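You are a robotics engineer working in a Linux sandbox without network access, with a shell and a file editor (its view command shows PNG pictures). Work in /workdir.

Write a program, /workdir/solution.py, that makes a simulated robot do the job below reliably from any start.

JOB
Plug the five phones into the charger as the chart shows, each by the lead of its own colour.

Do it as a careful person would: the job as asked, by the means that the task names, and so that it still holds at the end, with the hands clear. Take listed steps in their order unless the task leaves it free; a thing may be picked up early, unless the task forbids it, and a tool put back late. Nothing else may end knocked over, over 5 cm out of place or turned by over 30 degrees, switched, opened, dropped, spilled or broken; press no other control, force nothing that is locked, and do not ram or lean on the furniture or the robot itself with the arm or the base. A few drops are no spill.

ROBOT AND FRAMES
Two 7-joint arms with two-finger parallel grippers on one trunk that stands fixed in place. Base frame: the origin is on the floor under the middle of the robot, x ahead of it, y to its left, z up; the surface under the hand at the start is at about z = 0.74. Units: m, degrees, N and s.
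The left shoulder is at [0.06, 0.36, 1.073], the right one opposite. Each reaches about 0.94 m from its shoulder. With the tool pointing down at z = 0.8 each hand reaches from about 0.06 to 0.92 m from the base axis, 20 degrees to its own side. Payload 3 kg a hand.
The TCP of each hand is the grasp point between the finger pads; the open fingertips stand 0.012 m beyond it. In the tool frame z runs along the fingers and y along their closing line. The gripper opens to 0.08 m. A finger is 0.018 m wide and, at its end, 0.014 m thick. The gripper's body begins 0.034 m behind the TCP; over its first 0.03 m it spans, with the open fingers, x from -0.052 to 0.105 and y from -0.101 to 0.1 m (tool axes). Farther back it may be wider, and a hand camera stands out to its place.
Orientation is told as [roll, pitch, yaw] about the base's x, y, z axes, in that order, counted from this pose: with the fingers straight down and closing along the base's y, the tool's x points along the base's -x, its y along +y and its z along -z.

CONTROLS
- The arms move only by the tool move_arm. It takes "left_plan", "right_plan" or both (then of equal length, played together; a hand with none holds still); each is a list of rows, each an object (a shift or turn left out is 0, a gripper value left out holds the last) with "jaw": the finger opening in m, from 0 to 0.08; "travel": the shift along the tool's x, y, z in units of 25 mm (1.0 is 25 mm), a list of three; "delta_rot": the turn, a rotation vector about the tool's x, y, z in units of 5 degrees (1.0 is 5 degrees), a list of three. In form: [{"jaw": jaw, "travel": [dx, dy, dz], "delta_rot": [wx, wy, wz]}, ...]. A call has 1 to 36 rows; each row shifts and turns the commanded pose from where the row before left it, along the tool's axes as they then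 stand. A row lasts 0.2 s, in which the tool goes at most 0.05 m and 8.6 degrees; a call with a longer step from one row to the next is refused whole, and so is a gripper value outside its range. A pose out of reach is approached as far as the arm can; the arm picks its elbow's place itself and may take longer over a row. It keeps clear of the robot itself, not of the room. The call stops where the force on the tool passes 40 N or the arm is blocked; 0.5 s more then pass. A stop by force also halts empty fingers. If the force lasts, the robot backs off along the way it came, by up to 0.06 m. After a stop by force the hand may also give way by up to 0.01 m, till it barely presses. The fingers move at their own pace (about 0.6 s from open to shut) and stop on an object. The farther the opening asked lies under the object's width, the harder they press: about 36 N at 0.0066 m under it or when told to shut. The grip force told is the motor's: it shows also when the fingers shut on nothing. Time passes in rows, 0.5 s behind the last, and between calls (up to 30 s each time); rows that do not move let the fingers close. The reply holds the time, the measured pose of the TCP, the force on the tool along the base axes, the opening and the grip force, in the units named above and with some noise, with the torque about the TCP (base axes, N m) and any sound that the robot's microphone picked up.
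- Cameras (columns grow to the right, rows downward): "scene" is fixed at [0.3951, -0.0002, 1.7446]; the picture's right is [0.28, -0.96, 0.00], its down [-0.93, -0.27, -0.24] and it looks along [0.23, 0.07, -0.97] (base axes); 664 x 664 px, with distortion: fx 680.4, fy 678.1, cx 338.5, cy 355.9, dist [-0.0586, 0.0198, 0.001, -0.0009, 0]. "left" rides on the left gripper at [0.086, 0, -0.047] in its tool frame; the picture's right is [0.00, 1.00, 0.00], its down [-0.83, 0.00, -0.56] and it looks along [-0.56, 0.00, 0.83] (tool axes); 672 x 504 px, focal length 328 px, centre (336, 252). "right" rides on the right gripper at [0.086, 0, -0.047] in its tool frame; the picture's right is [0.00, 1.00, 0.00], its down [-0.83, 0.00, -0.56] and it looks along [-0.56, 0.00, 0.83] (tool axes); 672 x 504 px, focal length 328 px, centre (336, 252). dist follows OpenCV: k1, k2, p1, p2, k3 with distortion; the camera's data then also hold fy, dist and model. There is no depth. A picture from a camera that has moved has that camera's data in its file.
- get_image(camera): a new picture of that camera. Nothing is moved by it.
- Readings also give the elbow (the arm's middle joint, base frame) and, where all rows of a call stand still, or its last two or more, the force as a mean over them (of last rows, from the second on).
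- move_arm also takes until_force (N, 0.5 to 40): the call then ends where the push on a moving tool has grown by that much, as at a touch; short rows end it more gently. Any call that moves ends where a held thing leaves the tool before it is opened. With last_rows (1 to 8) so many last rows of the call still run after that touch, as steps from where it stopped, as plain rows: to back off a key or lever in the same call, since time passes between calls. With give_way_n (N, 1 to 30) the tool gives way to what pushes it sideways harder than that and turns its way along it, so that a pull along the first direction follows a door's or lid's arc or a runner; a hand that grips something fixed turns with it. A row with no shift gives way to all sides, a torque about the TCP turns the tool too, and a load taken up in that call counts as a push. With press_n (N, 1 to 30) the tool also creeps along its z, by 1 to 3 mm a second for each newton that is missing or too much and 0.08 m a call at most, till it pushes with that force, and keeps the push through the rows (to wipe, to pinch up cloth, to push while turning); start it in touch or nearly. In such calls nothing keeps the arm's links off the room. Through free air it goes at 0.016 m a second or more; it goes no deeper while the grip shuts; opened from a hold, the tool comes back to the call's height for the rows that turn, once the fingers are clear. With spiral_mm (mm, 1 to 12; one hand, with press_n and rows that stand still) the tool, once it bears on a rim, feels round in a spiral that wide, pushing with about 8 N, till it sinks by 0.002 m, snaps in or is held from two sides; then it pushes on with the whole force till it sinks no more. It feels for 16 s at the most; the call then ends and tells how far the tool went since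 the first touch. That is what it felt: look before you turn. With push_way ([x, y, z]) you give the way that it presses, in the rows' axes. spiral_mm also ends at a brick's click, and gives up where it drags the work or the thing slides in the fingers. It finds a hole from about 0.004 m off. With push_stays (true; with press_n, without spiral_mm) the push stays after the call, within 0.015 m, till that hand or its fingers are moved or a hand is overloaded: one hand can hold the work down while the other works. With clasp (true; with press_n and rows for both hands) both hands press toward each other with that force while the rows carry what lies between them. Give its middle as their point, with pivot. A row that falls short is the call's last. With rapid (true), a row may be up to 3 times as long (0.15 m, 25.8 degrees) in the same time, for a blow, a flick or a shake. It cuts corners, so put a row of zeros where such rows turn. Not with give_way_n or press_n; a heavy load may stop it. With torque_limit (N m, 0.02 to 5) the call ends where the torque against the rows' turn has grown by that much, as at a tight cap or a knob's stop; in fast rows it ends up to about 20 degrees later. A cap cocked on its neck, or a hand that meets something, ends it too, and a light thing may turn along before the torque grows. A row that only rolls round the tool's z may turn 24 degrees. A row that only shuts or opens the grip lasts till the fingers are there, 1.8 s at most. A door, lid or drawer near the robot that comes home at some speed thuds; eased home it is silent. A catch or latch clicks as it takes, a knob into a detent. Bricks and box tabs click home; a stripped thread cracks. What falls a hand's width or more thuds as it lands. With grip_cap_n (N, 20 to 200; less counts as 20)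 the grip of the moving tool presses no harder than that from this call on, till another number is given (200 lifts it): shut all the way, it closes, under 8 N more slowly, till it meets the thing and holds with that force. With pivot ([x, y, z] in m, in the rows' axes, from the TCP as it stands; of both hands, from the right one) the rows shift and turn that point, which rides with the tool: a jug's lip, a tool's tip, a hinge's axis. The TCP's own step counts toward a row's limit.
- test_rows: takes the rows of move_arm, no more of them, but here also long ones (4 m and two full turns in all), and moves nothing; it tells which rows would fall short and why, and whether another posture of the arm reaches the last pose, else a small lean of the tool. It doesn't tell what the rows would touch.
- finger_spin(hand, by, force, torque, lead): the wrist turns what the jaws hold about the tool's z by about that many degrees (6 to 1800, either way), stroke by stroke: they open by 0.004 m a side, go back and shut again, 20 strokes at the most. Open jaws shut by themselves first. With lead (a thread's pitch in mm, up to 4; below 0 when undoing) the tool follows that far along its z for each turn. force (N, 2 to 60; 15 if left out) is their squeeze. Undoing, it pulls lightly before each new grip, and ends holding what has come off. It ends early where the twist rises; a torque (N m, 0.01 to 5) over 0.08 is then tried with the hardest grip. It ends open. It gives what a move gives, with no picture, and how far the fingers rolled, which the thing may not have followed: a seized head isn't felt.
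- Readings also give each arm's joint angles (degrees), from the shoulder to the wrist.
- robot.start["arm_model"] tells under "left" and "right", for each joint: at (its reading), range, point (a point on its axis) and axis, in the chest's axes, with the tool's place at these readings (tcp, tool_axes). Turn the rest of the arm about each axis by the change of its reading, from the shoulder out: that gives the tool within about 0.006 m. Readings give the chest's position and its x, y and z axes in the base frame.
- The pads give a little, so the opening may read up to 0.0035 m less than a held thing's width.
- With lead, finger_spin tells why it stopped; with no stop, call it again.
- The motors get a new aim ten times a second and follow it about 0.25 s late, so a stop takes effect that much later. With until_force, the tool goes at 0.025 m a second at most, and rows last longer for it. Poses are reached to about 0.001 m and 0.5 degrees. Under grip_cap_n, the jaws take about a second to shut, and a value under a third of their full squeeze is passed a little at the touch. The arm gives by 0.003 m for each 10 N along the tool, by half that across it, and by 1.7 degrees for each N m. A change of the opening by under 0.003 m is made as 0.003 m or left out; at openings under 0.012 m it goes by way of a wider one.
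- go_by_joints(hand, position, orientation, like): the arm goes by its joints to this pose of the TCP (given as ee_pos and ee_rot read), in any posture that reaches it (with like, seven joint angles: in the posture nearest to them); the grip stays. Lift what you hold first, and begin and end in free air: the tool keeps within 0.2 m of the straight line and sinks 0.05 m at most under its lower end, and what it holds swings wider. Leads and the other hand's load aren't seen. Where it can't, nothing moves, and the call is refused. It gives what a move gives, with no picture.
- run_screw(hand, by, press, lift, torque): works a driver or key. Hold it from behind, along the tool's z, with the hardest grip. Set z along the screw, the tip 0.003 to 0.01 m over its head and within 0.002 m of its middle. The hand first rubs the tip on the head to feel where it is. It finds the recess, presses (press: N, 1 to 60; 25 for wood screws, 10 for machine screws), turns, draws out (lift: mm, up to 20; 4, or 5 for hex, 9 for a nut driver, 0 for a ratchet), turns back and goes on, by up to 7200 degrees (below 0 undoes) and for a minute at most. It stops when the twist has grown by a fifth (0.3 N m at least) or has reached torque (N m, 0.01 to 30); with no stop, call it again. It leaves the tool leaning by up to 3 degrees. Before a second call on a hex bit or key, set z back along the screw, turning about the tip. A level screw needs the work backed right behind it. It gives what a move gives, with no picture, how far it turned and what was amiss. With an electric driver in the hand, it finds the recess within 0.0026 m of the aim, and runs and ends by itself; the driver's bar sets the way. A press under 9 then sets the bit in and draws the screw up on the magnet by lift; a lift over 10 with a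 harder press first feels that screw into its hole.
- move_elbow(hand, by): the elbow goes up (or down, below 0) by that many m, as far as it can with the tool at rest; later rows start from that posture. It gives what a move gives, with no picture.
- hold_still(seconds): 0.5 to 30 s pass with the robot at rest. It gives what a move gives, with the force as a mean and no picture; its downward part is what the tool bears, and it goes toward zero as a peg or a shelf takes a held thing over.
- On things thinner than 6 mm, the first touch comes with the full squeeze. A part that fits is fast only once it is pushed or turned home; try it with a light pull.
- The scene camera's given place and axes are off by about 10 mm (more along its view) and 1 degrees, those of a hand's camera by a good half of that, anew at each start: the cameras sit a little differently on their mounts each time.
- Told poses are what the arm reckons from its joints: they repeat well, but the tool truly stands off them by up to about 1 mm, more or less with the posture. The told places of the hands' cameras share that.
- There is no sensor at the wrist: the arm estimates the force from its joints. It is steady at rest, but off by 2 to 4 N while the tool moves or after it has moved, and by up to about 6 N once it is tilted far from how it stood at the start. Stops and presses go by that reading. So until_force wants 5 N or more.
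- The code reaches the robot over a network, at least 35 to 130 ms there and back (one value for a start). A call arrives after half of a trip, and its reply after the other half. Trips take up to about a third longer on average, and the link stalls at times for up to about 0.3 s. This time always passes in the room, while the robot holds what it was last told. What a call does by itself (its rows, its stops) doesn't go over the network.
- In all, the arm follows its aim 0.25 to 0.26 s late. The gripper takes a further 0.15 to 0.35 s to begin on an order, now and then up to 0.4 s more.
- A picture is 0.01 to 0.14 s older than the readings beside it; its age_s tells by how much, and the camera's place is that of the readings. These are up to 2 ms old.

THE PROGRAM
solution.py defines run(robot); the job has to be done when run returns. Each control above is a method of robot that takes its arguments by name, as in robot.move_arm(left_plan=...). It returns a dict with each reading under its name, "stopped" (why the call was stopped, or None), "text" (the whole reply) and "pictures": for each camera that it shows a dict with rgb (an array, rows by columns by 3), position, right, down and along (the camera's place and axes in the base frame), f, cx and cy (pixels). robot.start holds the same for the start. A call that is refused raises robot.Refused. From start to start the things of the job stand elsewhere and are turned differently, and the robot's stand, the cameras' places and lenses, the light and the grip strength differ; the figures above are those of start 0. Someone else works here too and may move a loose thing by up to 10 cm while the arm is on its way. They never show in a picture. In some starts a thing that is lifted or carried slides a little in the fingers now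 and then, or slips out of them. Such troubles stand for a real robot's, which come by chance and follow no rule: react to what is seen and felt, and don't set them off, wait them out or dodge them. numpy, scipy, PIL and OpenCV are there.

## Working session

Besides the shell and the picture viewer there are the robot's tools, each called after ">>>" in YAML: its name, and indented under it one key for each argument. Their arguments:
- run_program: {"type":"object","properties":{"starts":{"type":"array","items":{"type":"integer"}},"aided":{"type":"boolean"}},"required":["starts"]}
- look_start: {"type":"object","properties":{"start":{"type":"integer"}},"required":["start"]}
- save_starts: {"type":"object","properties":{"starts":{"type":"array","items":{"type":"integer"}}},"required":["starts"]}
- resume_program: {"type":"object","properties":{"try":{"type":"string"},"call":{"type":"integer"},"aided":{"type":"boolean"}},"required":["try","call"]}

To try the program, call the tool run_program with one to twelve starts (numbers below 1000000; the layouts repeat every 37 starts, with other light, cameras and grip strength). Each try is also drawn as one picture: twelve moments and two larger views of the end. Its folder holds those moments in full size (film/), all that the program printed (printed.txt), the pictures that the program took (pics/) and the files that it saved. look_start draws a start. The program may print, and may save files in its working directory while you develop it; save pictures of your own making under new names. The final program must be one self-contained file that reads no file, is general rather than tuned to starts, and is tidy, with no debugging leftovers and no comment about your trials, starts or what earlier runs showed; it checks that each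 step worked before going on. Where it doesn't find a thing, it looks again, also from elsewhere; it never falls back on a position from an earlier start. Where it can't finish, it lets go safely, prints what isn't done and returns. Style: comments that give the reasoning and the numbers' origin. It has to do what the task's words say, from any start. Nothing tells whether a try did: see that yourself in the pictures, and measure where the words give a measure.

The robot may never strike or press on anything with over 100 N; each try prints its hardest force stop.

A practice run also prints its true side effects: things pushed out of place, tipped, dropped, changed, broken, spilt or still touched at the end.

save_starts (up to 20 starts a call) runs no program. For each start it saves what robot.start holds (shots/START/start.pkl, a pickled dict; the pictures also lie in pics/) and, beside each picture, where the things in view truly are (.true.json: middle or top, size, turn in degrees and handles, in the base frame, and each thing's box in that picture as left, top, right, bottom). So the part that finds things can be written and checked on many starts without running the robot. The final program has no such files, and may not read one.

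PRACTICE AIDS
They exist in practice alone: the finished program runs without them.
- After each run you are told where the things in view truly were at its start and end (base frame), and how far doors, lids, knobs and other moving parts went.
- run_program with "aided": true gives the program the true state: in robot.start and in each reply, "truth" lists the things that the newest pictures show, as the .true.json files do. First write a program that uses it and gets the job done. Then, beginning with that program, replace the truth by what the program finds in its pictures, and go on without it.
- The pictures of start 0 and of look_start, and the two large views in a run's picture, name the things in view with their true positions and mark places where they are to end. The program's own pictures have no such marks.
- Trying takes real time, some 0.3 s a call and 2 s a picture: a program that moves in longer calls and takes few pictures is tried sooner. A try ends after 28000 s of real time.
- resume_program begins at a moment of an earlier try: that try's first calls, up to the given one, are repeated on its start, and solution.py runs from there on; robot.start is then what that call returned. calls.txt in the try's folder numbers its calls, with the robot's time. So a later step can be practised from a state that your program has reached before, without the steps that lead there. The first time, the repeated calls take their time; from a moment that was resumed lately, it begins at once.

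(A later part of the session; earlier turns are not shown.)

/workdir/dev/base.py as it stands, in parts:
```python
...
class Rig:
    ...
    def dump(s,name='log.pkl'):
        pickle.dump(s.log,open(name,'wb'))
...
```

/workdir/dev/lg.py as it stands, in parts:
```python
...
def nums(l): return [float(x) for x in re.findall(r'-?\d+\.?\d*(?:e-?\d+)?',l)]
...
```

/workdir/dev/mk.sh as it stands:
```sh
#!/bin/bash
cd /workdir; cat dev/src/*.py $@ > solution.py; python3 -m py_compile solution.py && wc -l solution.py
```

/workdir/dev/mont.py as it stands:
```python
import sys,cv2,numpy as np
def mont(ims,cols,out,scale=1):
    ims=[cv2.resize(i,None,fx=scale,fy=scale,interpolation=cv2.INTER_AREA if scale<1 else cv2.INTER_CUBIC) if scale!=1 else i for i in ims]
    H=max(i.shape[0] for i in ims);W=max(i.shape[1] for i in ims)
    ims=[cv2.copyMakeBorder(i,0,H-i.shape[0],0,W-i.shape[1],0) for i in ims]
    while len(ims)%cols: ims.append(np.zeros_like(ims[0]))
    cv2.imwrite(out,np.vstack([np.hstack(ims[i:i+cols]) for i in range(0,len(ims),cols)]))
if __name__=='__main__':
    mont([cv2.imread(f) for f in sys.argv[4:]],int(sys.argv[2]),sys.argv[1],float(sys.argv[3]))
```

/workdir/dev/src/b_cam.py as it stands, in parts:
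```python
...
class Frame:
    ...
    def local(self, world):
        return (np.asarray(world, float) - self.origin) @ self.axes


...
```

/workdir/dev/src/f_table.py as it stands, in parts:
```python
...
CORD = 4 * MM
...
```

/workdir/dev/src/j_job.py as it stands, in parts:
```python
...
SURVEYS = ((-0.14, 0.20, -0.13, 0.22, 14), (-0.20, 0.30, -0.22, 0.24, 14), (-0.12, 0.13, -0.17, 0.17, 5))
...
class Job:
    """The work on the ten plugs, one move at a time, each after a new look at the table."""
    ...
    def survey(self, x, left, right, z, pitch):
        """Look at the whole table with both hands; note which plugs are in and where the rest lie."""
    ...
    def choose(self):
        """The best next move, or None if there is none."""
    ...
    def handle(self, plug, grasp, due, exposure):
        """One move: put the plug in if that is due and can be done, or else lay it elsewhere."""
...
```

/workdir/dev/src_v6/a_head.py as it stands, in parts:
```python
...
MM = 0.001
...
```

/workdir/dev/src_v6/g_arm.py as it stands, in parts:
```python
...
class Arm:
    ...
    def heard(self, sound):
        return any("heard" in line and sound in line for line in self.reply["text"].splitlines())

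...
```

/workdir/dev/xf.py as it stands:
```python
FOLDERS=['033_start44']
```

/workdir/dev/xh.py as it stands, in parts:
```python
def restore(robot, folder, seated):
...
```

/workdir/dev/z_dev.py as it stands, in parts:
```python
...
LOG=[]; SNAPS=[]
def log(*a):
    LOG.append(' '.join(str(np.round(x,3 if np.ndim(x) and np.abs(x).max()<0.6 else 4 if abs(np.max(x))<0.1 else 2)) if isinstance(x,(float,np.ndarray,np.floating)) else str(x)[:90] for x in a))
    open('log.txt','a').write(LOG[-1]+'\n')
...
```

View /workdir/v/a.png

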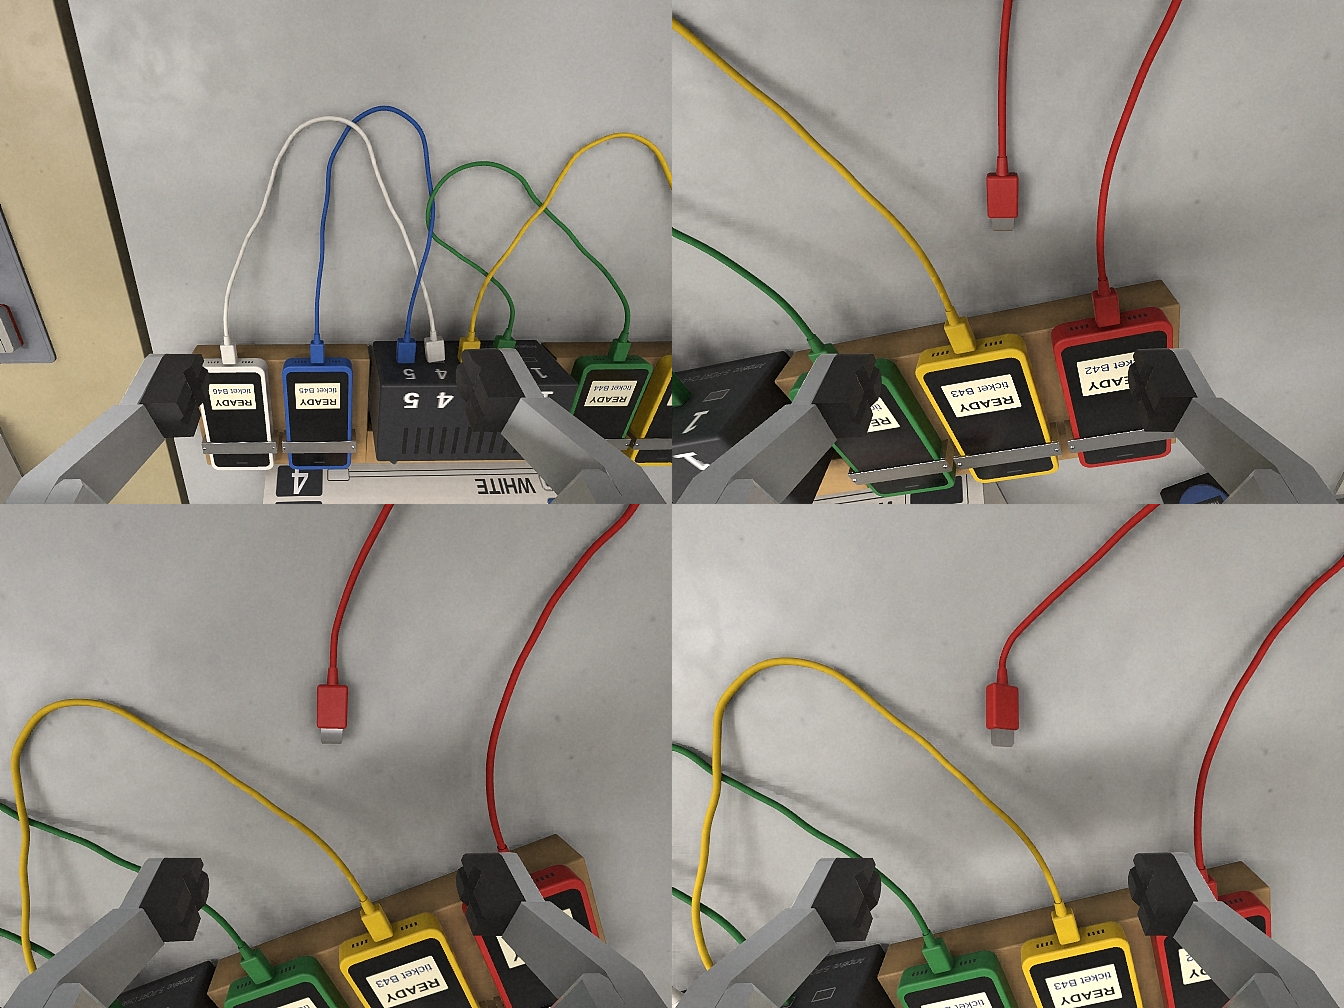

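```bash
cd /workdir; grep -n "" runs/039_start158/log.txt | sed -n '/survey 15/,/survey 19/p' | cut -c1-200; grep get_image runs/039_start158/calls.txt | awk '{printf "%s:%s ",$1,$2}' | cut -c1-1500; cat dev/xh.py dev/x22.py dev/xf.py
```

```text
112:== survey 15 [0, 1, 3, 4, 5, 6, 7, 8, 9] t 665
113:yellow large [-0.114  0.008] -55.5 right True 0.017 0.13
114:  spread 0.0203
115:  near large [-0.114  0.008] -53.75 0.95 pitch 15
116:  grasp True [-0.119  0.015] 0.0 -10 4.4 0.017 0.1
117:  down [ 0.31 -0.03  0.78] None
118:  gap 0.016
119:  pushed 0 0 0 [ 8.38  0.28 -5.5 ] False
120:  pushed 0 0 2 [ 9.58 -0.22  1.3 ] False
121:  pushed 8 0 1.3 [11.27  0.18  0.59] False
122:  put down at [-0.148  0.004] -25.0
123:  carried [ 0.183 -0.085] None
124:== survey 16 [0, 1, 3, 4, 5, 6, 7, 8, 9] t 745
125:yellow large [-0.148 -0.002] -35.0 right True 0.017 0.1
126:  spread 0.0207
127:  near large [-0.147 -0.003] -36.5 0.96 pitch 15
128:  grasp True [-0.154  0.002] 0.0 -10 4.4 0.017 0.1
129:  down [ 0.555 -0.048  0.075] None
130:  gap 0.016
131:  pushed 0 0 0 [ 5.53  0.18 -5.16] False
132:  pushed 0 0 2 [ 5.53 -0.12  1.04] False
133:  pushed 8 0 1.3 [7.04 0.88 0.88] False
134:  pushed 16 0 2.3 [8.31 0.18 1.9 ] False
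135:  pushed 0 0 -2.5 [ 5.83  0.68 -2.26] False
136:  pushed 0 1.5 0 [5.93 1.58 0.34] False
137:  pushed 0 -1.5 0 [ 5.93 -0.92 -0.46] False
138:  pushed -8 0 -4.5 [ 4.5   0.08 -5.12] False
139:  pushed 23 0 2.3 [9.81 0.18 0.8 ] False
140:  put down at [-0.178  0.004] -25.0
141:  carried [-0.017  0.1  ] None
142:== survey 17 [0, 1, 3, 4, 5, 6, 7, 8, 9] t 861
143:yellow large [-0.174 -0.005] -53.9 right True 0.017 0.1
144:  spread 0.0207
145:  near large [-0.173 -0.007] -55.5 0.96 pitch 15
146:  grasp True [-0.178  0.   ] 0.0 -10 4.4 0.017 0.1
147:  down [ 0.472  0.295 -0.125] None
148:  gap 0.016
149:  pushed 0 0 0 [ 3.72  0.08 -5.31] False
150:  pushed 0 0 2 [4.12 0.08 1.09] False
151:  pushed 8 0 1.3 [5.93 0.18 0.21] False
152:  pushed 16 0 2.3 [15.69  0.29 -3.19] False
153:  put down at [-0.128  0.004] -25.0
154:  carried [0.68 0.93] None
155:== survey 18 [0, 1, 3, 4, 5, 6, 7, 8, 9] t 946
156:yellow large [-0.098 -0.   ] -13.5 right True 0.017 0.1
157:  spread 0.0207
158:  near large [-0.099 -0.003] -23.75 0.85 pitch 15
159:  grasp True [-0.107  0.001] 0.0 -10 4.4 0.017 0.1
160:  down [-0.4   0.87  0.18] None
161:  gap 0.0179
162:== survey 19 [0, 1, 3, 4, 5, 6, 7, 8, 9] t 982
4:6.5 6:8.5 8:11.0 11:16.5 13:18.5 15:21.0 18:29.9 20:31.8 22:33.5 24:35.3 26:36.9 29:44.6 31:46.6 33:48.4 35:50.1 37:51.7 40:59.1 43:65.9 46:73.6 48:76.0 51:83.8 68:113.1 70:115.6 73:122.5 90:152.9 92:155.2 95:163.8 112:193.6 114:196.9 117:204.7 129:232.5 131:236.6 134:245.0 146:275.0 148:278.4 151:286.6 163:309.8 165:313.2 168:320.3 180:349.8 182:352.9 185:360.8 202:392.4 204:395.7 207:403.1 224:432.9 226:436.3 229:443.5 241:466.8 243:470.1 246:476.9 263:506.5 265:509.9 268:516.9 280:538.9 282:542.3 285:549.4 301:580.9 303:584.5 306:592.0 321:621.1 323:624.5 326:632.2 342:662.0 344:665.3 352:683.5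 379:741.9 381:745.2 389:762.8 432:858.7 434:862.1 442:880.0 472:943.2 474:946.7 482:963.7 491:979.6 493:983.0 501:1000.8 510:1016.7 512:1020.8 520:1038.2 532:1060.2 534:1063.6 542:1081.2 551:1097.7 553:1101.1 556:1107.3 568:1128.3 570:1131.6 578:1149.1 587:1165.3 589:1168.7 592:1175.8 604:1196.8 606:1201.1 609:1206.6 618:1223.5 620:1225.9 623:1231.6 635:1253.4 637:1255.9 640:1261.6 649:1278.4 651:1280.9 654:1286.8 666:1309.2 668:1311.8 676:1329.4 685:1342.4 687:1345.8 695:1363.5 704:1376.9 706:1380.2 714:1398.0 723:1411.4 725:1414.8 728:1420.2 740:1442.3 742:1444.8 750:1462.7 760:1477.1 762:1480.4 770:1497.9 782:1520.4 784:1522.7 792:1540.1 801:1557.5 803:1559.8 811:1576.9 823:1600.1 825:1602.5 827:1605.1 829:1606.9 831:1610.1 833:1611.9 

def restore(robot, folder, seated):
    st=pickle.load(open('/workdir/runs/%s/state.pkl'%folder,'rb'))
    arms=[Arm(robot,h) for h in SIDE] if 'arm_model' in robot.start else None
    if arms is None:
        s0=pickle.load(open('/workdir/shots/0/start.pkl','rb'))
        for k in ('arm_model','chest position','chest axes'): robot.start.setdefault(k,s0[k])
        arms=[Arm(robot,h) for h in SIDE]
    r=robot.hold_still(seconds=0.5)
    for a in arms:
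        a.mount=st['mounts'][a.hand]; a.frame=Frame(*st['frames'][a.hand]); a.reply=r
    job=Job(arms,st['sockets']); job.seated=set(seated)
    return job
def shot(arm,name):
    v=View(arm.picture(),arm.mount); cv2.imwrite(name+'.png',v.rgb[...,::-1]); pickle.dump((v.picture,arm.mount),open(name+'.pkl','wb')); return v
def tru(arm,name):
    r=arm.robot.get_image(camera='scene')
    r2=arm.robot.get_image(camera=arm.hand)
    for t in r2.get('truth',[])+r.get('truth',[]):
        if t['name']==name: return {k:v for k,v in t.items() if k not in('name','box','size')}
def force(arm):
    arm.reply=arm.robot.hold_still(seconds=0.6); return np.array(arm.reply[arm.hand+'_wrist_force'])
def pick(job,key,height=None):
    job.survey(*SURVEYS[0]); plug=job.plugs[key]; socket=job.sockets[key]
    g=job.grasps(plug,job.table,job.arms).on_body(socket); arm=g.arm
    plug,table=job.look_closely(arm,plug,g.frame)
    g=job.grasps(plug,table,[arm]).on_body(socket)
    if height: g=g._replace(height=height)
    print('take',job.take(g),g.pitch,g.height,arm.gap)
    held=(plug.frame.origin + SHAPES[plug.kind].height / 2 * UP - arm.tcp) @ arm.axes * [1, 0, 1]
    job.lift(plug,g)
    return arm,plug,g,held
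def rel(arm,home): return np.round((arm.tcp-home)/MM,1).tolist()
def shove(arm,home,extra=14):
    x=arm.tcp[0]
    st=arm.move((np.r_[home[0]+extra*MM,arm.tcp[1:]],arm.axes),step=0.002,until_force=28,rest=0)
    print(' shove',rel(arm,home),np.round(arm.reply[arm.hand+'_wrist_force']),arm.heard('snap'),arm.heard('pop'),(st or '')[:60]); return arm.heard('snap')
def F(arm): return np.round(arm.reply[arm.hand+'_wrist_force']).astype(int).tolist()
import glob
def run(robot):
    t=robot.start['clock']; pos=np.array(robot.start['left_ee_pos'])
    hits=[d for d in sorted(glob.glob('/workdir/runs/*')) if d.split('/')[-1] in FOLDERS and any(abs(float(l.split()[1])-t)<0.15 for l in open(d+'/calls.txt'))]
    hits.sort(key=lambda d:abs(float(open(d+'/calls.txt').readlines()[-1].split()[1])-t))
    d=hits[0]; print(d,t)
    L=[l for l in open(d+'/log.txt') if l.startswith('== survey') and int(l.split()[-1])<t+8]
    job=restore(robot,d.split('/')[-1],eval(''.join(L[-1].split()[3:-2])))
    try: job.work(); print('done')
    except Unfinished as e: print(e)
    for a in job.arms: a.park()
    finish(job)
FOLDERS=['033_start44']
```

```bash
cd /workdir; P=runs/039_start158/pics; ls $P | grep -E "^(34|35|38|39|43|44|48)" | grep png | tr '\n' ' '; python3 dev/mont.py v/a.png 2 1 $P/343_right.png $P/353_right.png $P/390_right.png $P/483_right.png
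```

```text
346_right.png 349_left.png 352_right.png 390_right.png 392_left.png 431_left.png 440_right.png 485_right.png 487_left.png [ WARN:0@0.007] global loadsave.cpp:275 findDecoder imread_('runs/039_start158/pics/343_right.png'): can't open/read file: check file path/integrity
[ WARN:0@0.007] global loadsave.cpp:275 findDecoder imread_('runs/039_start158/pics/353_right.png'): can't open/read file: check file path/integrity
[ WARN:0@0.017] global loadsave.cpp:275 findDecoder imread_('runs/039_start158/pics/483_right.png'): can't open/read file: check file path/integrity
Traceback (most recent call last):
  File "/workdir/dev/mont.py", line 9, in <module>
    mont([cv2.imread(f) for f in sys.argv[4:]],int(sys.argv[2]),sys.argv[1],float(sys.argv[3]))
    ~~~~^^^^^^^^^^^^^^^^^^^^^^^^^^^^^^^^^^^^^^^^^^^^^^^^^^^^^^^^^^^^^^^^^^^^^^^^^^^^^^^^^^^^^^^
  File "/workdir/dev/mont.py", line 4, in mont
    H=max(i.shape[0] for i in ims);W=max(i.shape[1] for i in ims)
  File "/workdir/dev/mont.py", line 4, in <genexpr>
    H=max(i.shape[0] for i in ims);W=max(i.shape[1] for i in ims)
          ^^^^^^^
AttributeError: 'NoneType' object has no attribute 'shape'
```

View /workdir/v/a.png

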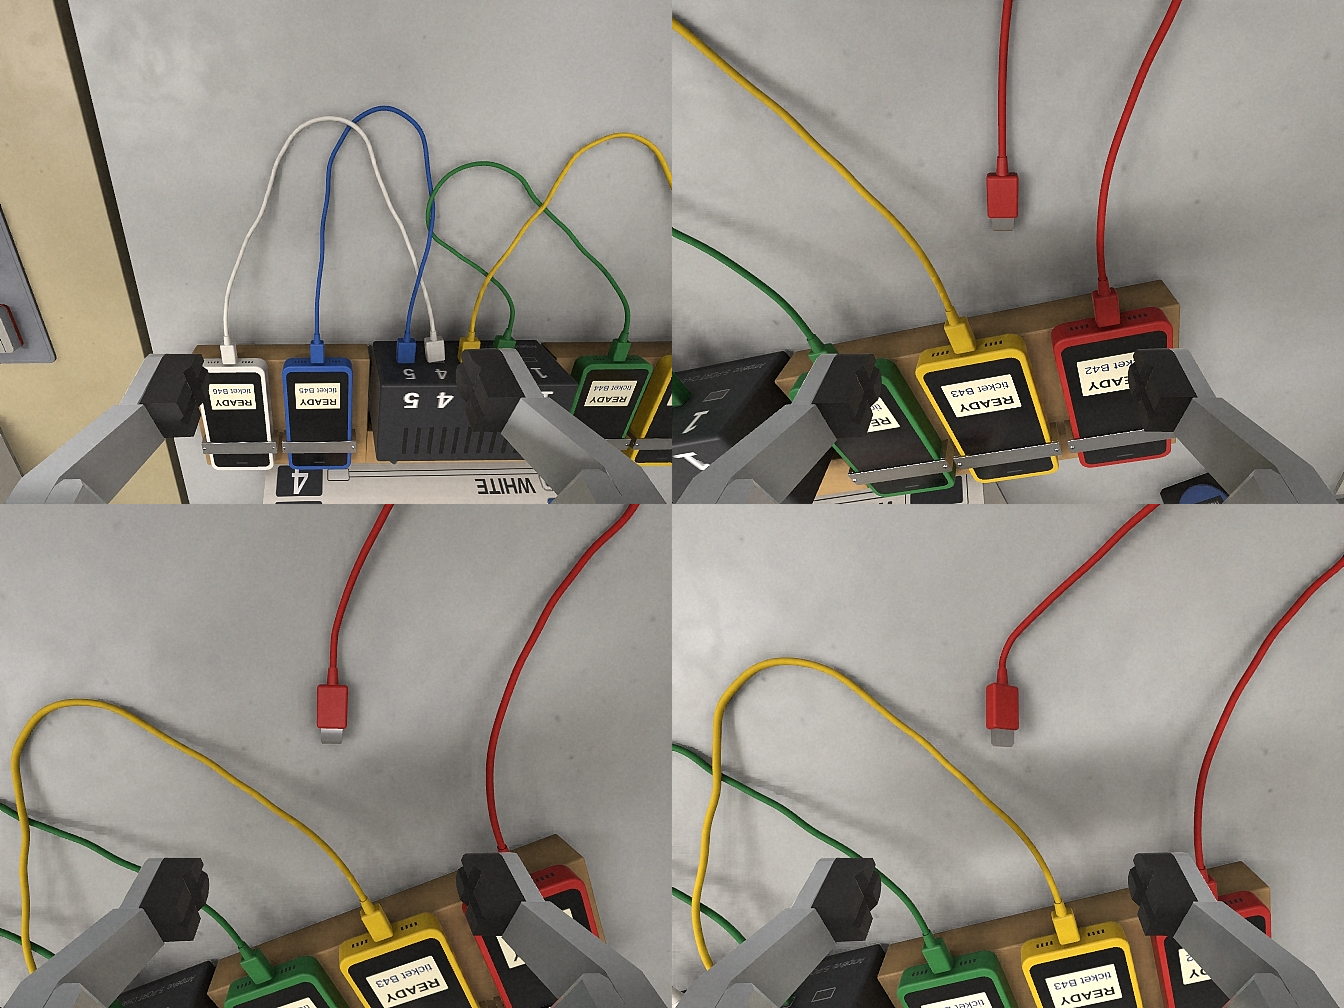

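```bash
cd /workdir; P=runs/039_start158/pics; ls $P | grep png | sed -n '64,90p' | tr '\n' ' '
```

```text
368_right.png 370_left.png 373_right.png 390_right.png 392_left.png 400_right.png 429_right.png 431_left.png 440_right.png 485_right.png 487_left.png 495_right.png 527_right.png 529_left.png 537_right.png 546_right.png 548_left.png 557_right.png 566_right.png 568_left.png 576_right.png 589_right.png 591_left.png 599_right.png 608_right.png 611_left.png 614_right.png 
```

```bash
cd /workdir; P=runs/039_start158/pics; python3 dev/mont.py v/a.png 2 1 $P/390_right.png $P/400_right.png $P/429_right.png $P/440_right.png $P/495_right.png $P/537_right.png
```

```text
(no output)
```

View /workdir/v/a.png

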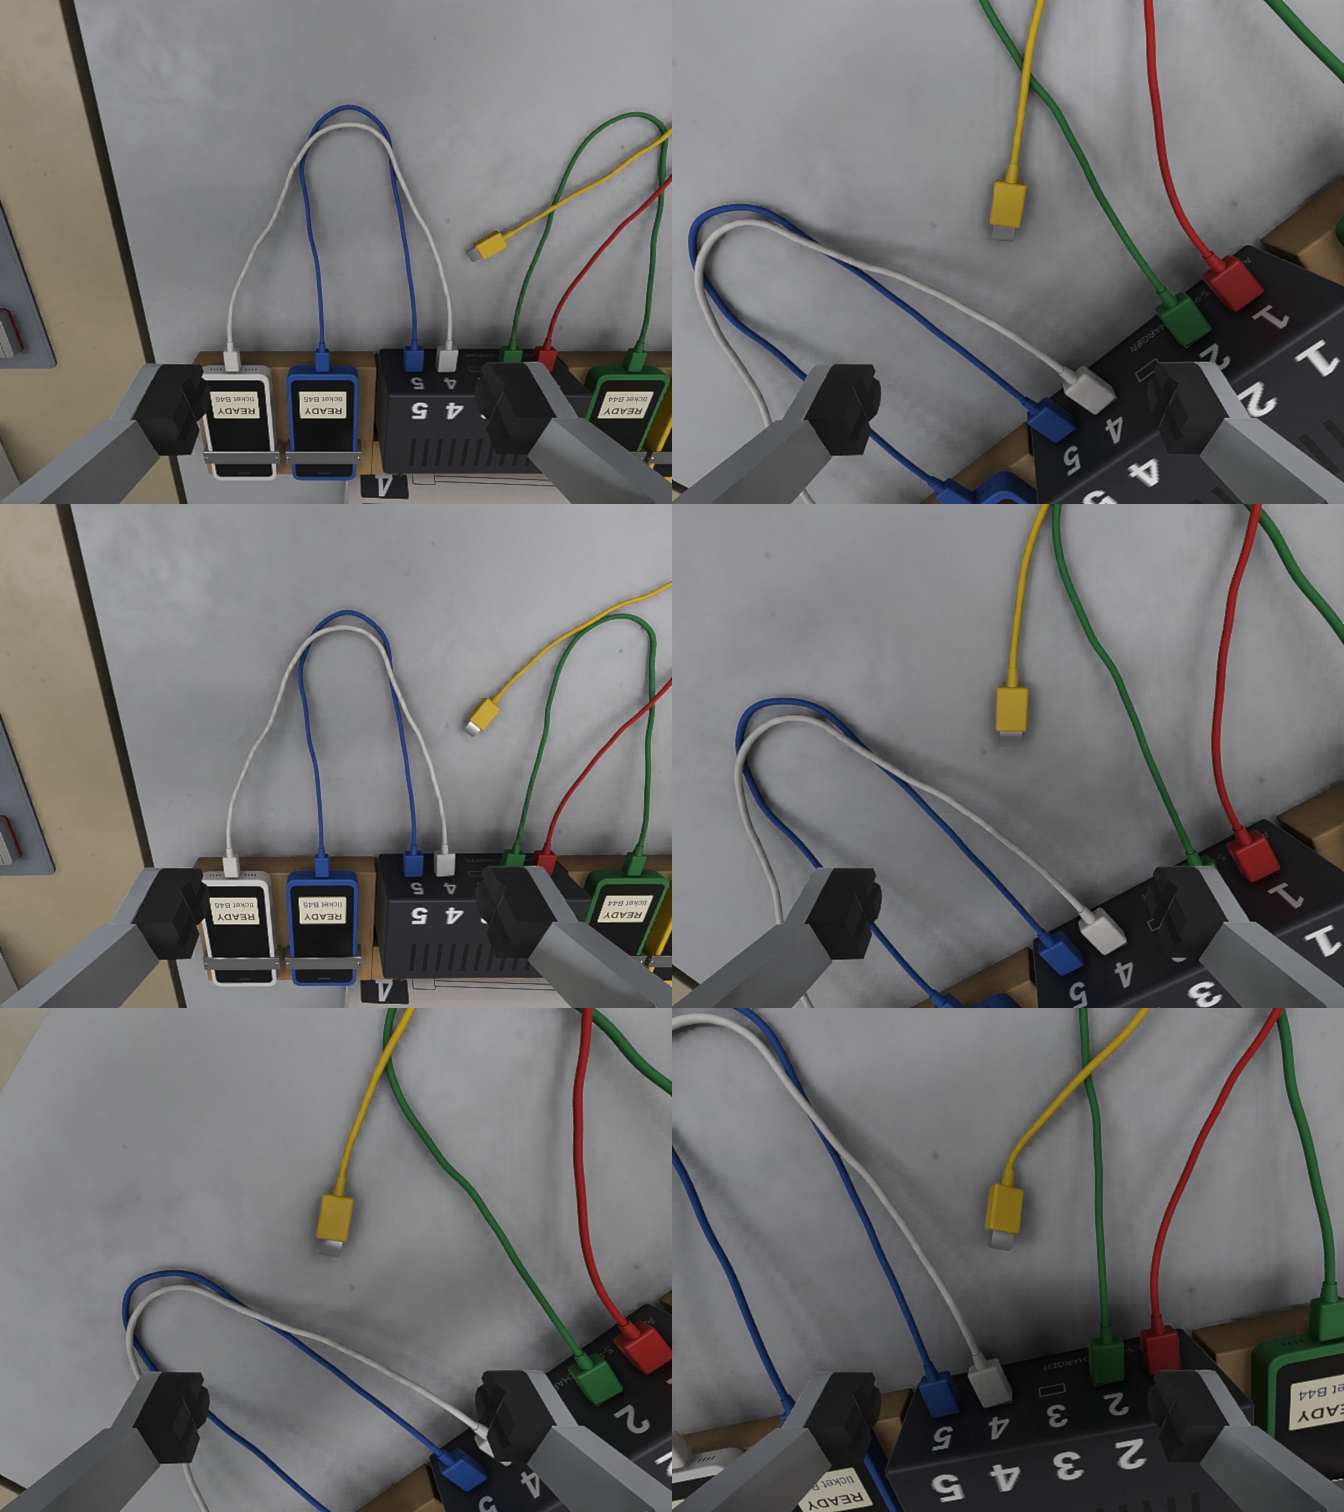

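```bash
cd /workdir; cat > dev/t20.py <<'E'
import glob,re,sys,numpy as np
from lg import nums
rows=[]
for d in sorted(glob.glob('/workdir/runs/*')):
    if not (sys.argv[1]<=d.split('/')[-1][:3]): continue
    try: L=open(d+'/log.txt').read().split('== survey')
    except: continue
    for blk in L[1:]:
        ls=blk.strip().split('\n')
        P=[l for l in ls if 'pushed' in l]
        if not P: continue
        seated=eval(re.search(r'\[.*\]',ls[0]).group())
        head=[l for l in ls if l.split()[0] in('red','green','blue','white','yellow')][0]
        g=nums([l for l in ls if 'grasp' in l][0]); near=[l for l in ls if 'near' in l][-1]
        c,k=head.split()[0],near.split()[1]
        s=['red','green','yellow','white','blue'].index(c)
        nb=sum(o in seated for o in (s-1,s+1) if 0<=o<5) if k=='large' else 0
        rows.append((d.split('/')[-1],ls[0].split()[0],c,k,nb,g[3],g[4],g[6],[(nums(p),'True' in p) for p in P],nums(near)))
import collections
C=collections.Counter((r[3],r[4],r[6]>3,r[8][0][1],r[8][-1][1]) for r in rows)
for k in sorted(C): print(k,C[k])
for r in rows:
    if not r[8][0][1]: print(*r[:8],'yaw',r[9][2],r[9][3],' '.join('(%g,%g,%g)%s%.0f/%.0f'%(*p[:3],'OK' if ok else 'no',p[3],p[5]) for p,ok in r[8]))
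ok=np.array([r[8][0][0][3:6] for r in rows if r[8][0][1] and r[3]=='large']); print(np.percentile(ok,[1,10,50,90,99],axis=0))
E
cd dev; python3 t20.py 029
```

```text
('large', 0, False, True, True) 91
('large', 0, True, True, True) 1
('large', 1, True, False, False) 8
('large', 1, True, False, True) 25
('large', 1, True, True, True) 142
('large', 2, True, False, False) 3
('large', 2, True, False, True) 1
('large', 2, True, True, True) 30
('small', 0, False, False, False) 1
('small', 0, False, False, True) 1
('small', 0, False, True, True) 288
('small', 0, True, True, True) 15
029_start17 3 blue large 1 -10.0 4.4 0.3 yaw 59.25 0.97 (0,0,0)no2/0 (0,0,2)no3/1 (8,0,1.3)no2/1 (16,0,2.3)no2/1 (0,0,-2.5)no-0/-3 (0,1.5,0)no2/1 (0,-1.5,0)no0/1 (-8,0,-4.5)no-0/-5 (23,0,2.3)no1/1
030_start18 0 blue large 1 -10.0 4.4 0.1 yaw -52.25 0.96 (0,0,0)no3/0 (0,0,2)no4/2 (8,0,1.3)no4/2 (16,0,2.3)OK10/2
031_start33 10 white large 1 -10.0 4.4 0.1 yaw 48.5 0.86 (0,0,0)no7/-3 (0,0,2)no7/1 (8,0,1.3)no10/-2 (16,0,2.3)no10/-1
031_start57 12 yellow large 1 -10.0 4.4 0.3 yaw 12.25 0.97 (0,0,0)no8/0 (0,0,2)no8/1 (8,0,1.3)OK10/1
031_start57 16 white large 1 -10.0 4.4 0.25 yaw 78.5 0.87 (0,0,0)no-0/0 (0,0,2)no3/1 (8,0,1.3)OK8/1
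031_start60 0 red small 0 -10.0 1.2 0.0 yaw -24.5 0.96 (0,0,0)no6/-2 (0,0,2)no4/1 (8,0,1.3)no5/0 (16,0,2.3)no6/2 (0,0,-2.5)no6/-3 (0,1.5,0)no4/-0 (0,-1.5,0)no5/0 (-8,0,-4.5)no8/-4 (23,0,2.3)no6/2
032_start59 12 blue large 1 -10.0 4.4 0.16 yaw 62.25 0.97 (0,0,0)no1/0 (0,0,2)no5/1 (8,0,1.3)OK10/1
032_start60 12 blue large 1 -10.0 4.4 0.1 yaw -29.0 0.94 (0,0,0)no2/0 (0,0,2)no4/2 (8,0,1.3)no5/2 (16,0,2.3)OK10/3
032_start65 11 yellow large 2 -10.0 4.4 0.19 yaw -57.75 0.96 (0,0,0)no-1/-2 (0,0,2)OK9/0
032_start66 5 green small 0 -10.0 1.2 0.0 yaw 8.5 0.97 (0,0,0)no2/-0 (0,0,2)OK8/-0
032_start67 9 yellow large 1 -10.0 4.4 0.1 yaw -56.25 0.96 (0,0,0)no5/-0 (0,0,2)OK10/1
033_start39 7 white large 1 -10.0 4.4 0.1 yaw -1.5 0.85 (0,0,0)no11/-3
033_start41 18 red large 1 -25.0 4.4 0.3 yaw 72.25 0.97 (0,0,0)no3/0 (0,0,2)OK9/1
033_start42 15 red large 1 -10.0 4.4 0.1 yaw -63.75 0.97 (0,0,0)no-1/-1 (0,0,2)OK10/1
033_start45 8 yellow large 1 -10.0 4.4 0.1 yaw -53.75 0.95 (0,0,0)no-0/-1 (0,0,2)no7/1 (8,0,1.3)no-0/0 (16,0,2.3)no2/1 (0,0,-2.5)no0/-4 (0,1.5,0)OK9/0
033_start45 11 white large 1 -10.0 4.4 0.1 yaw 69.0 0.87 (0,0,0)no6/1 (0,0,2)no7/0 (8,0,1.3)OK10/1
033_start45 12 blue large 1 -10.0 4.4 0.1 yaw -45.5 0.94 (0,0,0)no6/1 (0,0,2)no6/1 (8,0,1.3)OK11/2
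034_start44 17 yellow large 1 -10.0 4.4 0.1 yaw -86.25 0.94 (0,0,0)no2/1 (0,0,2)no7/1 (8,0,1.3)OK10/1
036_start53 13 red large 1 -10.0 4.4 0.1 yaw -22.25 0.97 (0,0,0)no4/-0 (0,0,2)OK13/1
036_start56 13 white large 1 -10.0 4.4 0.64 yaw -1.5 0.87 (0,0,0)no5/0 (0,0,2)OK9/1
037_start94 12 white large 1 -10.0 4.4 0.1 yaw 35.25 0.87 (0,0,0)no6/0 (0,0,2)no5/1 (8,0,1.3)OK10/1
037_start94 15 red large 1 -10.0 4.4 0.1 yaw -37.0 0.97 (0,0,0)no-2/-3 (0,0,2)OK9/1
037_start97 17 blue large 1 -10.0 4.4 0.21 yaw 20.0 0.85 (0,0,0)no1/2 (0,0,2)no3/2 (8,0,1.3)no3/2 (16,0,2.3)OK8/2
038_start128 13 red large 1 -10.0 4.4 0.52 yaw -64.75 0.98 (0,0,0)no7/0 (0,0,2)OK10/1
038_start129 30 blue large 1 -10.0 4.4 0.1 yaw 53.75 0.95 (0,0,0)no3/2 (0,0,2)no4/2 (8,0,1.3)no6/2 (16,0,2.3)no1/3 (0,0,-2.5)no-2/-3 (0,1.5,0)no2/0 (0,-1.5,0)no3/2 (-8,0,-4.5)no2/-5 (23,0,2.3)no3/2
038_start129 31 blue large 1 -10.0 4.4 1.1 yaw 23.75 0.96 (0,0,0)no3/1 (0,0,2)no5/3 (8,0,1.3)no7/2 (16,0,2.3)OK10/3
038_start130 13 white large 1 -10.0 4.4 0.68 yaw 1.5 0.87 (0,0,0)no2/0 (0,0,2)no3/1 (8,0,1.3)OK7/2
038_start131 15 white large 1 -10.0 4.4 0.25 yaw 80.75 0.91 (0,0,0)no-1/-0 (0,0,2)no2/2 (8,0,1.3)no2/1 (16,0,2.3)no7/2 (0,0,-2.5)no3/-1 (0,1.5,0)no4/1 (0,-1.5,0)no6/-0 (-8,0,-4.5)no2/-4 (23,0,2.3)no5/-1
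038_start131 16 white large 1 -10.0 4.4 0.1 yaw 44.5 0.86 (0,0,0)no1/-0 (0,0,2)no3/2 (8,0,1.3)no5/1 (16,0,2.3)OK10/2
039_start155 12 red large 1 -10.0 4.4 0.1 yaw -12.25 0.96 (0,0,0)no-0/-1 (0,0,2)OK10/1
039_start158 15 yellow large 2 -10.0 4.4 0.1 yaw -53.75 0.95 (0,0,0)no8/-6 (0,0,2)no10/1 (8,0,1.3)no11/1
039_start158 16 yellow large 2 -10.0 4.4 0.1 yaw -36.5 0.96 (0,0,0)no6/-5 (0,0,2)no6/1 (8,0,1.3)no7/1 (16,0,2.3)no8/2 (0,0,-2.5)no6/-2 (0,1.5,0)no6/0 (0,-1.5,0)no6/-0 (-8,0,-4.5)no4/-5 (23,0,2.3)no10/1
039_start158 17 yellow large 2 -10.0 4.4 0.1 yaw -55.5 0.96 (0,0,0)no4/-5 (0,0,2)no4/1 (8,0,1.3)no6/0 (16,0,2.3)no16/-3
039_start166 10 blue large 1 -10.0 4.4 0.39 yaw -27.75 0.96 (0,0,0)no3/-0 (0,0,2)no6/1 (8,0,1.3)OK9/1
039_start166 13 green large 1 -10.0 4.4 0.1 yaw -47.75 0.95 (0,0,0)no1/-1 (0,0,2)OK10/1
039_start167 15 blue large 1 -10.0 4.4 1.1 yaw 27.75 0.96 (0,0,0)no-1/-0 (0,0,2)no-1/2 (8,0,1.3)no2/0 (16,0,2.3)no1/1 (0,0,-2.5)no0/-3 (0,1.5,0)no-1/-2 (0,-1.5,0)no1/1 (-8,0,-4.5)no1/-5 (23,0,2.3)no2/2
039_start192 12 red large 1 -10.0 4.4 0.1 yaw -13.75 0.97 (0,0,0)no3/-1 (0,0,2)no4/1 (8,0,1.3)no5/2 (16,0,2.3)no8/-2 (0,0,-2.5)no6/-3 (0,1.5,0)no6/-1 (0,-1.5,0)no6/-0 (-8,0,-4.5)no5/-5 (23,0,2.3)no10/2
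039_start192 13 red large 1 -10.0 4.4 0.1 yaw -27.0 0.97 (0,0,0)no6/-8 (0,0,2)no5/1 (8,0,1.3)no8/0 (16,0,2.3)no16/-4
039_start203 11 yellow large 1 -10.0 4.4 0.79 yaw -8.5 0.94 (0,0,0)no4/0 (0,0,2)OK9/1
[[ 5.0862 -0.8211 -1.4874]
 [ 8.603  -0.347  -0.977 ]
 [ 9.66    0.175  -0.295 ]
 [11.674   0.627   0.25  ]
 [14.2809  1.      0.55  ]]
```

```bash
cd /workdir; python3 -c "
import json,glob
f=glob.glob('shots/0/pics/*right*.true.json')[0]; d=json.load(open(f)); d=d if isinstance(d,list) else d.get('things',d)
for t in d[:40]:
    if 'plug' in str(t) : print(t)
" | head -4; grep -n "get_image" runs/039_start192/calls.txt | awk '$2>535 && $2<560'; grep -n "get_image" runs/039_start158/calls.txt | awk '$2>655 && $2<690'; cat dev/src/b_cam.py dev/src/c_pads.py
```

```text
{'name': 'red small plug', 'centre': [0.77, 0.3, 0.744], 'size': [0.013, 0.008, 0.028], 'yaw': -117.0, 'tilt': 90, 'foot_top_z': [0.74, 0.748]}
{'name': 'red large plug', 'centre': [0.741, 0.242, 0.744], 'size': [0.017, 0.009, 0.033], 'yaw': -117.0, 'tilt': 90, 'foot_top_z': [0.74, 0.749]}
{'name': 'yellow small plug', 'centre': [0.601, 0.089, 0.744], 'size': [0.013, 0.008, 0.028], 'yaw': -80.0, 'tilt': 90, 'foot_top_z': [0.74, 0.748]}
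{'name': 'yellow large plug', 'centre': [0.613, 0.026, 0.744], 'size': [0.017, 0.009, 0.033], 'yaw': -80.0, 'tilt': 90, 'foot_top_z': [0.74, 0.749], 'box': [604, 157, 634, 200]}
294:294 539.2 s get_image
296:296 542.5 s get_image
299:299 549.5 s get_image
342:342 662.0 s get_image
344:344 665.3 s get_image
352:352 683.5 s get_image

# ---------------------------------------------------------------- geometry and pictures

def tool_axes(roll=0.0, pitch=0.0, yaw=0.0):
    """The tool's axes (columns) for angles as the robot tells them."""
    turn = Rotation.from_euler("xyz", [roll, pitch, yaw], degrees=True).as_matrix()
    return turn @ np.diag([-1.0, 1.0, -1.0])


def unit(v):
    return v / np.maximum(np.linalg.norm(v, axis=-1, keepdims=True), 1e-12)


def wrap(angle):
    return (angle + 180.0) % 360.0 - 180.0


def bearing(v):
    return np.degrees(np.arctan2(v[1], v[0]))


def grid(*axes):
    """All combinations of the given values, as an array of shape (n1, n2, ..., len(axes))."""
    return np.stack(np.meshgrid(*axes, indexing="ij"), axis=-1)


def lookup(image, uv, outside=0.0):
    """The image's values at the pixel places uv (any shape, last axis column and row)."""
    flat = np.asarray(uv, np.float32).reshape(-1, 2)
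    count = len(flat)
    # OpenCV's maps may not be over 32767 long, so the points are folded into rows.
    flat = np.pad(flat, ((0, -count % 256), (0, 0))).reshape(-1, 256, 2)
    values = cv2.remap(image, flat, None, cv2.INTER_LINEAR,
                       borderMode=cv2.BORDER_CONSTANT, borderValue=(outside,) * 4)
    tail = image.shape[2:]
    return values.reshape((-1,) + tail)[:count].reshape(np.shape(uv)[:-1] + tail)


def blur(image, sigma):
    return cv2.GaussianBlur(image, (0, 0), sigma)


class Frame:
    """A place with axes: x ahead, y to the left, z up when its angles are zero."""

    def __init__(self, origin, yaw=0.0, pitch=0.0):
        self.origin, self.yaw = np.array(origin, float), yaw
        self.axes = Rotation.from_euler("xyz", [0.0, pitch, yaw], degrees=True).as_matrix()

    def world(self, local):
        return self.origin + np.asarray(local, float) @ self.axes.T

    def local(self, world):
        return (np.asarray(world, float) - self.origin) @ self.axes


def distance(frame, other):
    return np.linalg.norm(frame.origin - other.origin)


class View:
    """A hand camera's picture and place. mount is the camera's shift (m) and turn (rad)
    from its told place, in its own axes."""

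    def __init__(self, picture, mount):
        self.picture = picture
        told = np.column_stack([picture["right"], picture["down"], picture["along"]])
        self.position = picture["position"] + told @ mount[:3]
        self.axes = told @ Rotation.from_rotvec(mount[3:]).as_matrix()
        self.focal = picture["f"]
        self.centre = np.array([picture["cx"], picture["cy"]])
        self.rgb = picture["rgb"]

    def grey(self):
        return self.rgb.astype(np.float32).mean(axis=2)

    def project(self, points):
        local = (points - self.position) @ self.axes
        return self.centre + self.focal * local[..., :2] / np.maximum(local[..., 2:], MM)

    def sees(self, points, margin=4):
        uv = self.project(points)
        size = np.array(self.rgb.shape[1::-1])
        return np.all((uv >= margin) & (uv < size - margin), axis=-1)

    def on_level(self, uv, z):
        """Where the lines of sight through the pixels uv meet the level z."""
        flat = (np.asarray(uv, float) - self.centre) / self.focal
        rays = flat @ self.axes[:, :2].T + self.axes[:, 2]
        return self.position + rays * (z - self.position[2]) / np.minimum(rays[..., 2:], -1e-3)


def in_tool_frame(picture):
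    """The same picture, with the camera's told place given in the tool's axes."""
    tcp, axes = picture["tcp"], picture["tool_axes"]
    turned = {key: picture[key] @ axes for key in ("right", "down", "along")}
    return dict(picture, position=(picture["position"] - tcp) @ axes, **turned)


def summit(values):
    """The place of the highest value along the last axis, refined by a parabola."""
    k = np.clip(values.argmax(axis=-1), 1, values.shape[-1] - 2)[..., None]
    before, top, after = (np.take_along_axis(values, k + i, -1)[..., 0] for i in (-1, 0, 1))
    bend = np.maximum(2 * top - before - after, 1e-9)
    return k[..., 0] + np.clip((after - before) / (2 * bend), -1, 1)


# ---------------------------------------------------------------- finger pads

# The dark side of a pad that faces the camera, in tool axes: it lies half a finger's
# width from the TCP, is PAD_THICK across, and runs from PAD_END back to PAD_ROOT.
PAD_SIDE, PAD_THICK, PAD_END, PAD_ROOT = 10.6 * MM, 8.05 * MM, 8.75 * MM, -5 * MM


def pad_edges(gap):
    """Points on the pads' dark outline, and the way from dark to pale at each."""
    points, outward = [], []
    for side in (-1, 1):
        for z in np.linspace(PAD_ROOT, PAD_END - 1.5 * MM, 10):
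            points.append([PAD_SIDE, side * (gap / 2 + PAD_THICK), z])
            outward.append([0, side, 0])
        for y in np.linspace(2 * MM, PAD_THICK - MM, 10):
            points.append([PAD_SIDE, side * (gap / 2 + y), PAD_END])
            outward.append([0, 0, 1])
    return np.array(points), np.array(outward, float)


def find_pads(pictures):
    """Find the pads in pictures with different openings, taken against the pale table.

    Returns a first mount (its shift only) and the edges seen, or None."""
    pictures = [in_tool_frame(picture) for picture in pictures]
    # The camera may sit 10 mm beside its told place, and three times that along its view.
    shifts = grid(*[np.arange(-n, n + 1) * s * MM for n, s in ((14, 1), (14, 1), (22, 1.5))])
    shifts = shifts.reshape(-1, 3)
    score = np.zeros(len(shifts))
    for picture in pictures:
        view = View(picture, np.zeros(6))
        light = np.log(blur(view.grey(), 1.5) + 10)
        points, outward = pad_edges(picture["gap"])
        moved = points - (shifts @ view.axes.T)[:, None]
        step = (lookup(light, view.project(moved + MM * outward), np.nan)
                - lookup(light, view.project(moved - MM * outward), np.nan))
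        score += np.clip(np.nan_to_num(step), -0.6, 0.6).mean(axis=1) / len(pictures)
    # A pad is under half as bright as what borders it: a true fit scores nearly 0.6.
    if score.max() < 0.4:
        return None
    mount = np.r_[shifts[score > score.max() - 0.01].mean(axis=0), np.zeros(3)]
    edges = []
    offsets = np.arange(-8, 8.1, 0.5)
    for picture in pictures:
        view = View(picture, mount)
        points, outward = pad_edges(picture["gap"])
        uv = view.project(points)
        along = unit(view.project(points + MM * np.cross(outward, [1, 0, 0])) - uv)
        normal = along[:, ::-1] * [1, -1]
        normal *= np.sign(np.sum(normal * (view.project(points + MM * outward) - uv), 1))[:, None]
        profile = lookup(blur(view.grey(), 0.8), uv[:, None] + offsets[:, None] * normal[:, None])
        found = offsets[0] + 0.5 * summit(np.gradient(profile, axis=1))
        edges.append((picture, points, uv + found[:, None] * normal, normal))
    return mount, edges


def pad_errors(edges, mount):
    """How far (px) the edges seen lie from where this mount puts them."""
    return np.concatenate([np.sum((View(picture, mount).project(points) - uv) * normal, axis=1)
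                           for picture, points, uv, normal in edges])
```

```bash
cd /workdir; cat > dev/z_probe.py <<'E'

NP=[0]
def probe(job,arm,label):
    plug=job.cur
    r=arm.robot.get_image(camera=arm.hand); pic=r['pictures'][arm.hand]
    pic=dict(pic,position=arm.frame.local(pic['position']),**{k:pic[k]@arm.frame.axes for k in('right','down','along')},tcp=arm.tcp,tool_axes=arm.axes,gap=arm.gap)
    t=[t for t in r.get('truth',[]) if t['name']=='%s %s plug'%(plug.colour,plug.kind)]
    t=t[0] if t else None
    if t:
        c=arm.frame.local(t['centre']); 
        log('  probe',label,'tilt',t['tilt'],'yaw',t['yaw'],'rel',(c-arm.tcp)/MM,'ft',round(1000*(t['foot_top_z'][1]-t['foot_top_z'][0])),'z',round(c[2]*1e3,1),'F',np.round(r[arm.hand+'_wrist_force']))
    else: log('  probe',label,'none')
    pickle.dump(dict(pic=pic,mount=arm.mount,truth=t,label=label,colour=plug.colour,kind=plug.kind,tip=getattr(job,'curtip',None),frame=(arm.frame.origin,arm.frame.yaw),grasp=tuple(job.curg[2:]) if job.curg else None),open('probe%03d.pkl'%NP[0],'wb')); NP[0]+=1
_look,_take,_insert,_push=Job.look_closely,Job.take,Job.insert,Job.push_home
def look_closely(self,arm,plug,around):
    r=_look(self,arm,plug,around); self.cur=r[0]; self.curg=None; self.curtip=None
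    if self.cur.kind=='large': probe(self,arm,'table')
    return r
def take(self,g):
    r=_take(self,g); self.curg=g
    if self.cur.kind=='large' and g.width>CORD: probe(self,g.arm,'gripped')
    return r
def insert(self,plug,g,tip):
    self.curtip=tip
    probe(self,g.arm,'lifted')
    return _insert(self,plug,g,tip)
def push_home(self,g,socket,tip,away):
    arm=g.arm; mv=arm.move
    def move(*a,**k):
        if k.get('until_force')==27 and self.cur.kind=='large': probe(self,arm,'before')
        r=mv(*a,**k)
        if k.get('until_force')==27 and not arm.heard('snap'):
            log('  why',(r or '')[:80]); probe(self,arm,'failed')
        return r
    arm.move=move
    try: return _push(self,g,socket,tip,away)
    finally: del arm.move
Job.look_closely,Job.take,Job.insert,Job.push_home=look_closely,take,insert,push_home
E
echo "FOLDERS=['039_start158','039_start192']" > dev/xf.py
cat > dev/x23.py <<'E'
import glob
def run(robot):
    t=robot.start['clock']
    d=[d for d in sorted(glob.glob('/workdir/runs/*')) if d.split('/')[-1] in FOLDERS and any(abs(float(l.split()[1])-t)<0.15 for l in open(d+'/calls.txt'))][0]; print(d,t)
    L=[l for l in open(d+'/log.txt') if l.startswith('== survey') and int(l.split()[-1])<t+8]
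    job=restore(robot,d.split('/')[-1],eval(''.join(L[-1].split()[3:-2])))
    for _ in range(NMOVES):
        job.survey(*SURVEYS[0]); m=job.choose() if len(job.seated)<10 else None
        if not m: break
        log(m[0].colour, m[0].kind, m[0].frame.origin[:2], m[0].frame.yaw, m[1].arm.hand, m[2], m[1].width, m[1].cost)
        job.handle(*m)
    print('\n'.join(LOG))
NMOVES=2
E
dev/mk.sh dev/z_dev.py dev/z_probe.py dev/xh.py dev/x23.py dev/xf.py; sed -n 288,296p runs/039_start192/calls.txt; sed -n 337,344p runs/039_start158/calls.txt
```

```text
1688 solution.py
288 529.5 s move_arm
289 532.4 s move_arm
290 534.2 s move_arm
291 536.0 s move_arm
292 537.0 s move_arm
293 539.1 s move_arm
294 539.2 s get_image
295 542.4 s move_arm
296 542.5 s get_image
337 654.9 s move_arm
338 656.8 s move_arm
339 658.4 s move_arm
340 659.4 s move_arm
341 661.9 s move_arm
342 662.0 s get_image
343 665.2 s move_arm
344 665.3 s get_image
```

>>> resume_program:
  try: "039_start192"
  call: 293
  aided: true

```text
start 192: the program crashed; ended at 553 s after 9 calls; force stops 0; side effects: none; picture: runs/040_start192/film.png
truly, at the start (base frame, m): red charging lead middle [0.549, 0.193, 0.742]; red small plug middle [0.683, 0.174, 0.744], turned -112.0 degrees; red large plug middle [0.66, 0.115, 0.744], turned -112.0 degrees; yellow charging lead middle [0.484, 0.044, 0.742]; yellow small plug middle [0.62, 0.041, 0.744], turned -105.0 degrees; yellow large plug middle [0.604, -0.021, 0.744], turned -105.0 degrees; green charging lead middle [0.533, -0.203, 0.743]; green small plug middle [0.63, -0.102, 0.744], turned -58.0 degrees; green large plug middle [0.656, -0.159, 0.744], turned -58.0 degrees; blue charging lead middle [0.545, -0.28, 0.743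]; blue small plug middle [0.678, -0.27, 0.744], turned -77.0 degrees; blue large plug middle [0.662, -0.208, 0.744], turned -70.0 degrees; white charging lead middle [0.542, -0.409, 0.742]; white small plug middle [0.673, -0.373, 0.744], turned -61.0 degrees; white large plug middle [0.642, -0.317, 0.744], turned -61.0 degrees; boxed battery middle [0.649, 0.36, 0.748], turned -90.0 degrees
truly, at the end (base frame, m): red charging lead middle [0.577, 0.183, 0.749]; red small plug middle [0.726, 0.157, 0.774], turned -90.0 degrees; red large plug middle [0.661, 0.114, 0.744], turned -103.0 degrees; yellow charging lead middle [0.607, -0.04, 0.756]; yellow small plug middle [0.726, 0.073, 0.774], turned -90.0 degrees; yellow large plug middle [0.726, -0.156, 0.774], turned -90.0 degrees; green charging lead middle [0.619, -0.118, 0.757]; green small plug middle [0.726, -0.011, 0.774], turned -90.0 degrees; green large plug middle [0.725, -0.124, 0.774], turned -98.0 degrees; blue charging lead middle [0.598, -0.248, 0.754]; blue small plug middle [0.726, -0.301, 0.774], turned -90.0 degrees; blue large plug middle [0.726, -0.216, 0.774], turned -90.0 degrees; white charging lead middle [0.602, -0.291, 0.756]; white small plug middle [0.726, -0.385, 0.774], turned -90.0 degrees; white large plug middle [0.725, -0.188, 0.774], turned -80.0 degrees; boxed battery middle [0.649, 0.36, 0.748], turned -90.0 degrees
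truly, parts that move: brown box right side turns from 90 (shut) to 0 (open) degrees: 0 at the start, 0 to 0 on the way, 0 at the end
/workdir/runs/039_start192 539.1
Traceback (most recent call last):
  File "solution.py", line 1685, in run
    job.handle(*m)
    ~~~~~~~~~~^^^^
  File "solution.py", line 1488, in handle
    near, table = self.look_closely(arm, plug, grasp.frame)
                  ~~~~~~~~~~~~~~~~~^^^^^^^^^^^^^^^^^^^^^^^^
  File "solution.py", line 1615, in look_closely
    if self.cur.kind=='large': probe(self,arm,'table')
                               ~~~~~^^^^^^^^^^^^^^^^^^
  File "solution.py", line 1609, in probe
    log('  probe',label,'tilt',t['tilt'],'yaw',t['yaw'],'rel',(c-arm.tcp)/MM,'ft',round(1000*(t['foot_top_z'][1]-t['foot_top_z'][0])),'z',round(c[2]*1e3,1),'F',np.round(r[arm.hand+'_wrist_force']))
                                                                                                                                                                         ~^^^^^^^^^^^^^^^^^^^^^^^^^
KeyError: 'right_wrist_force'
```

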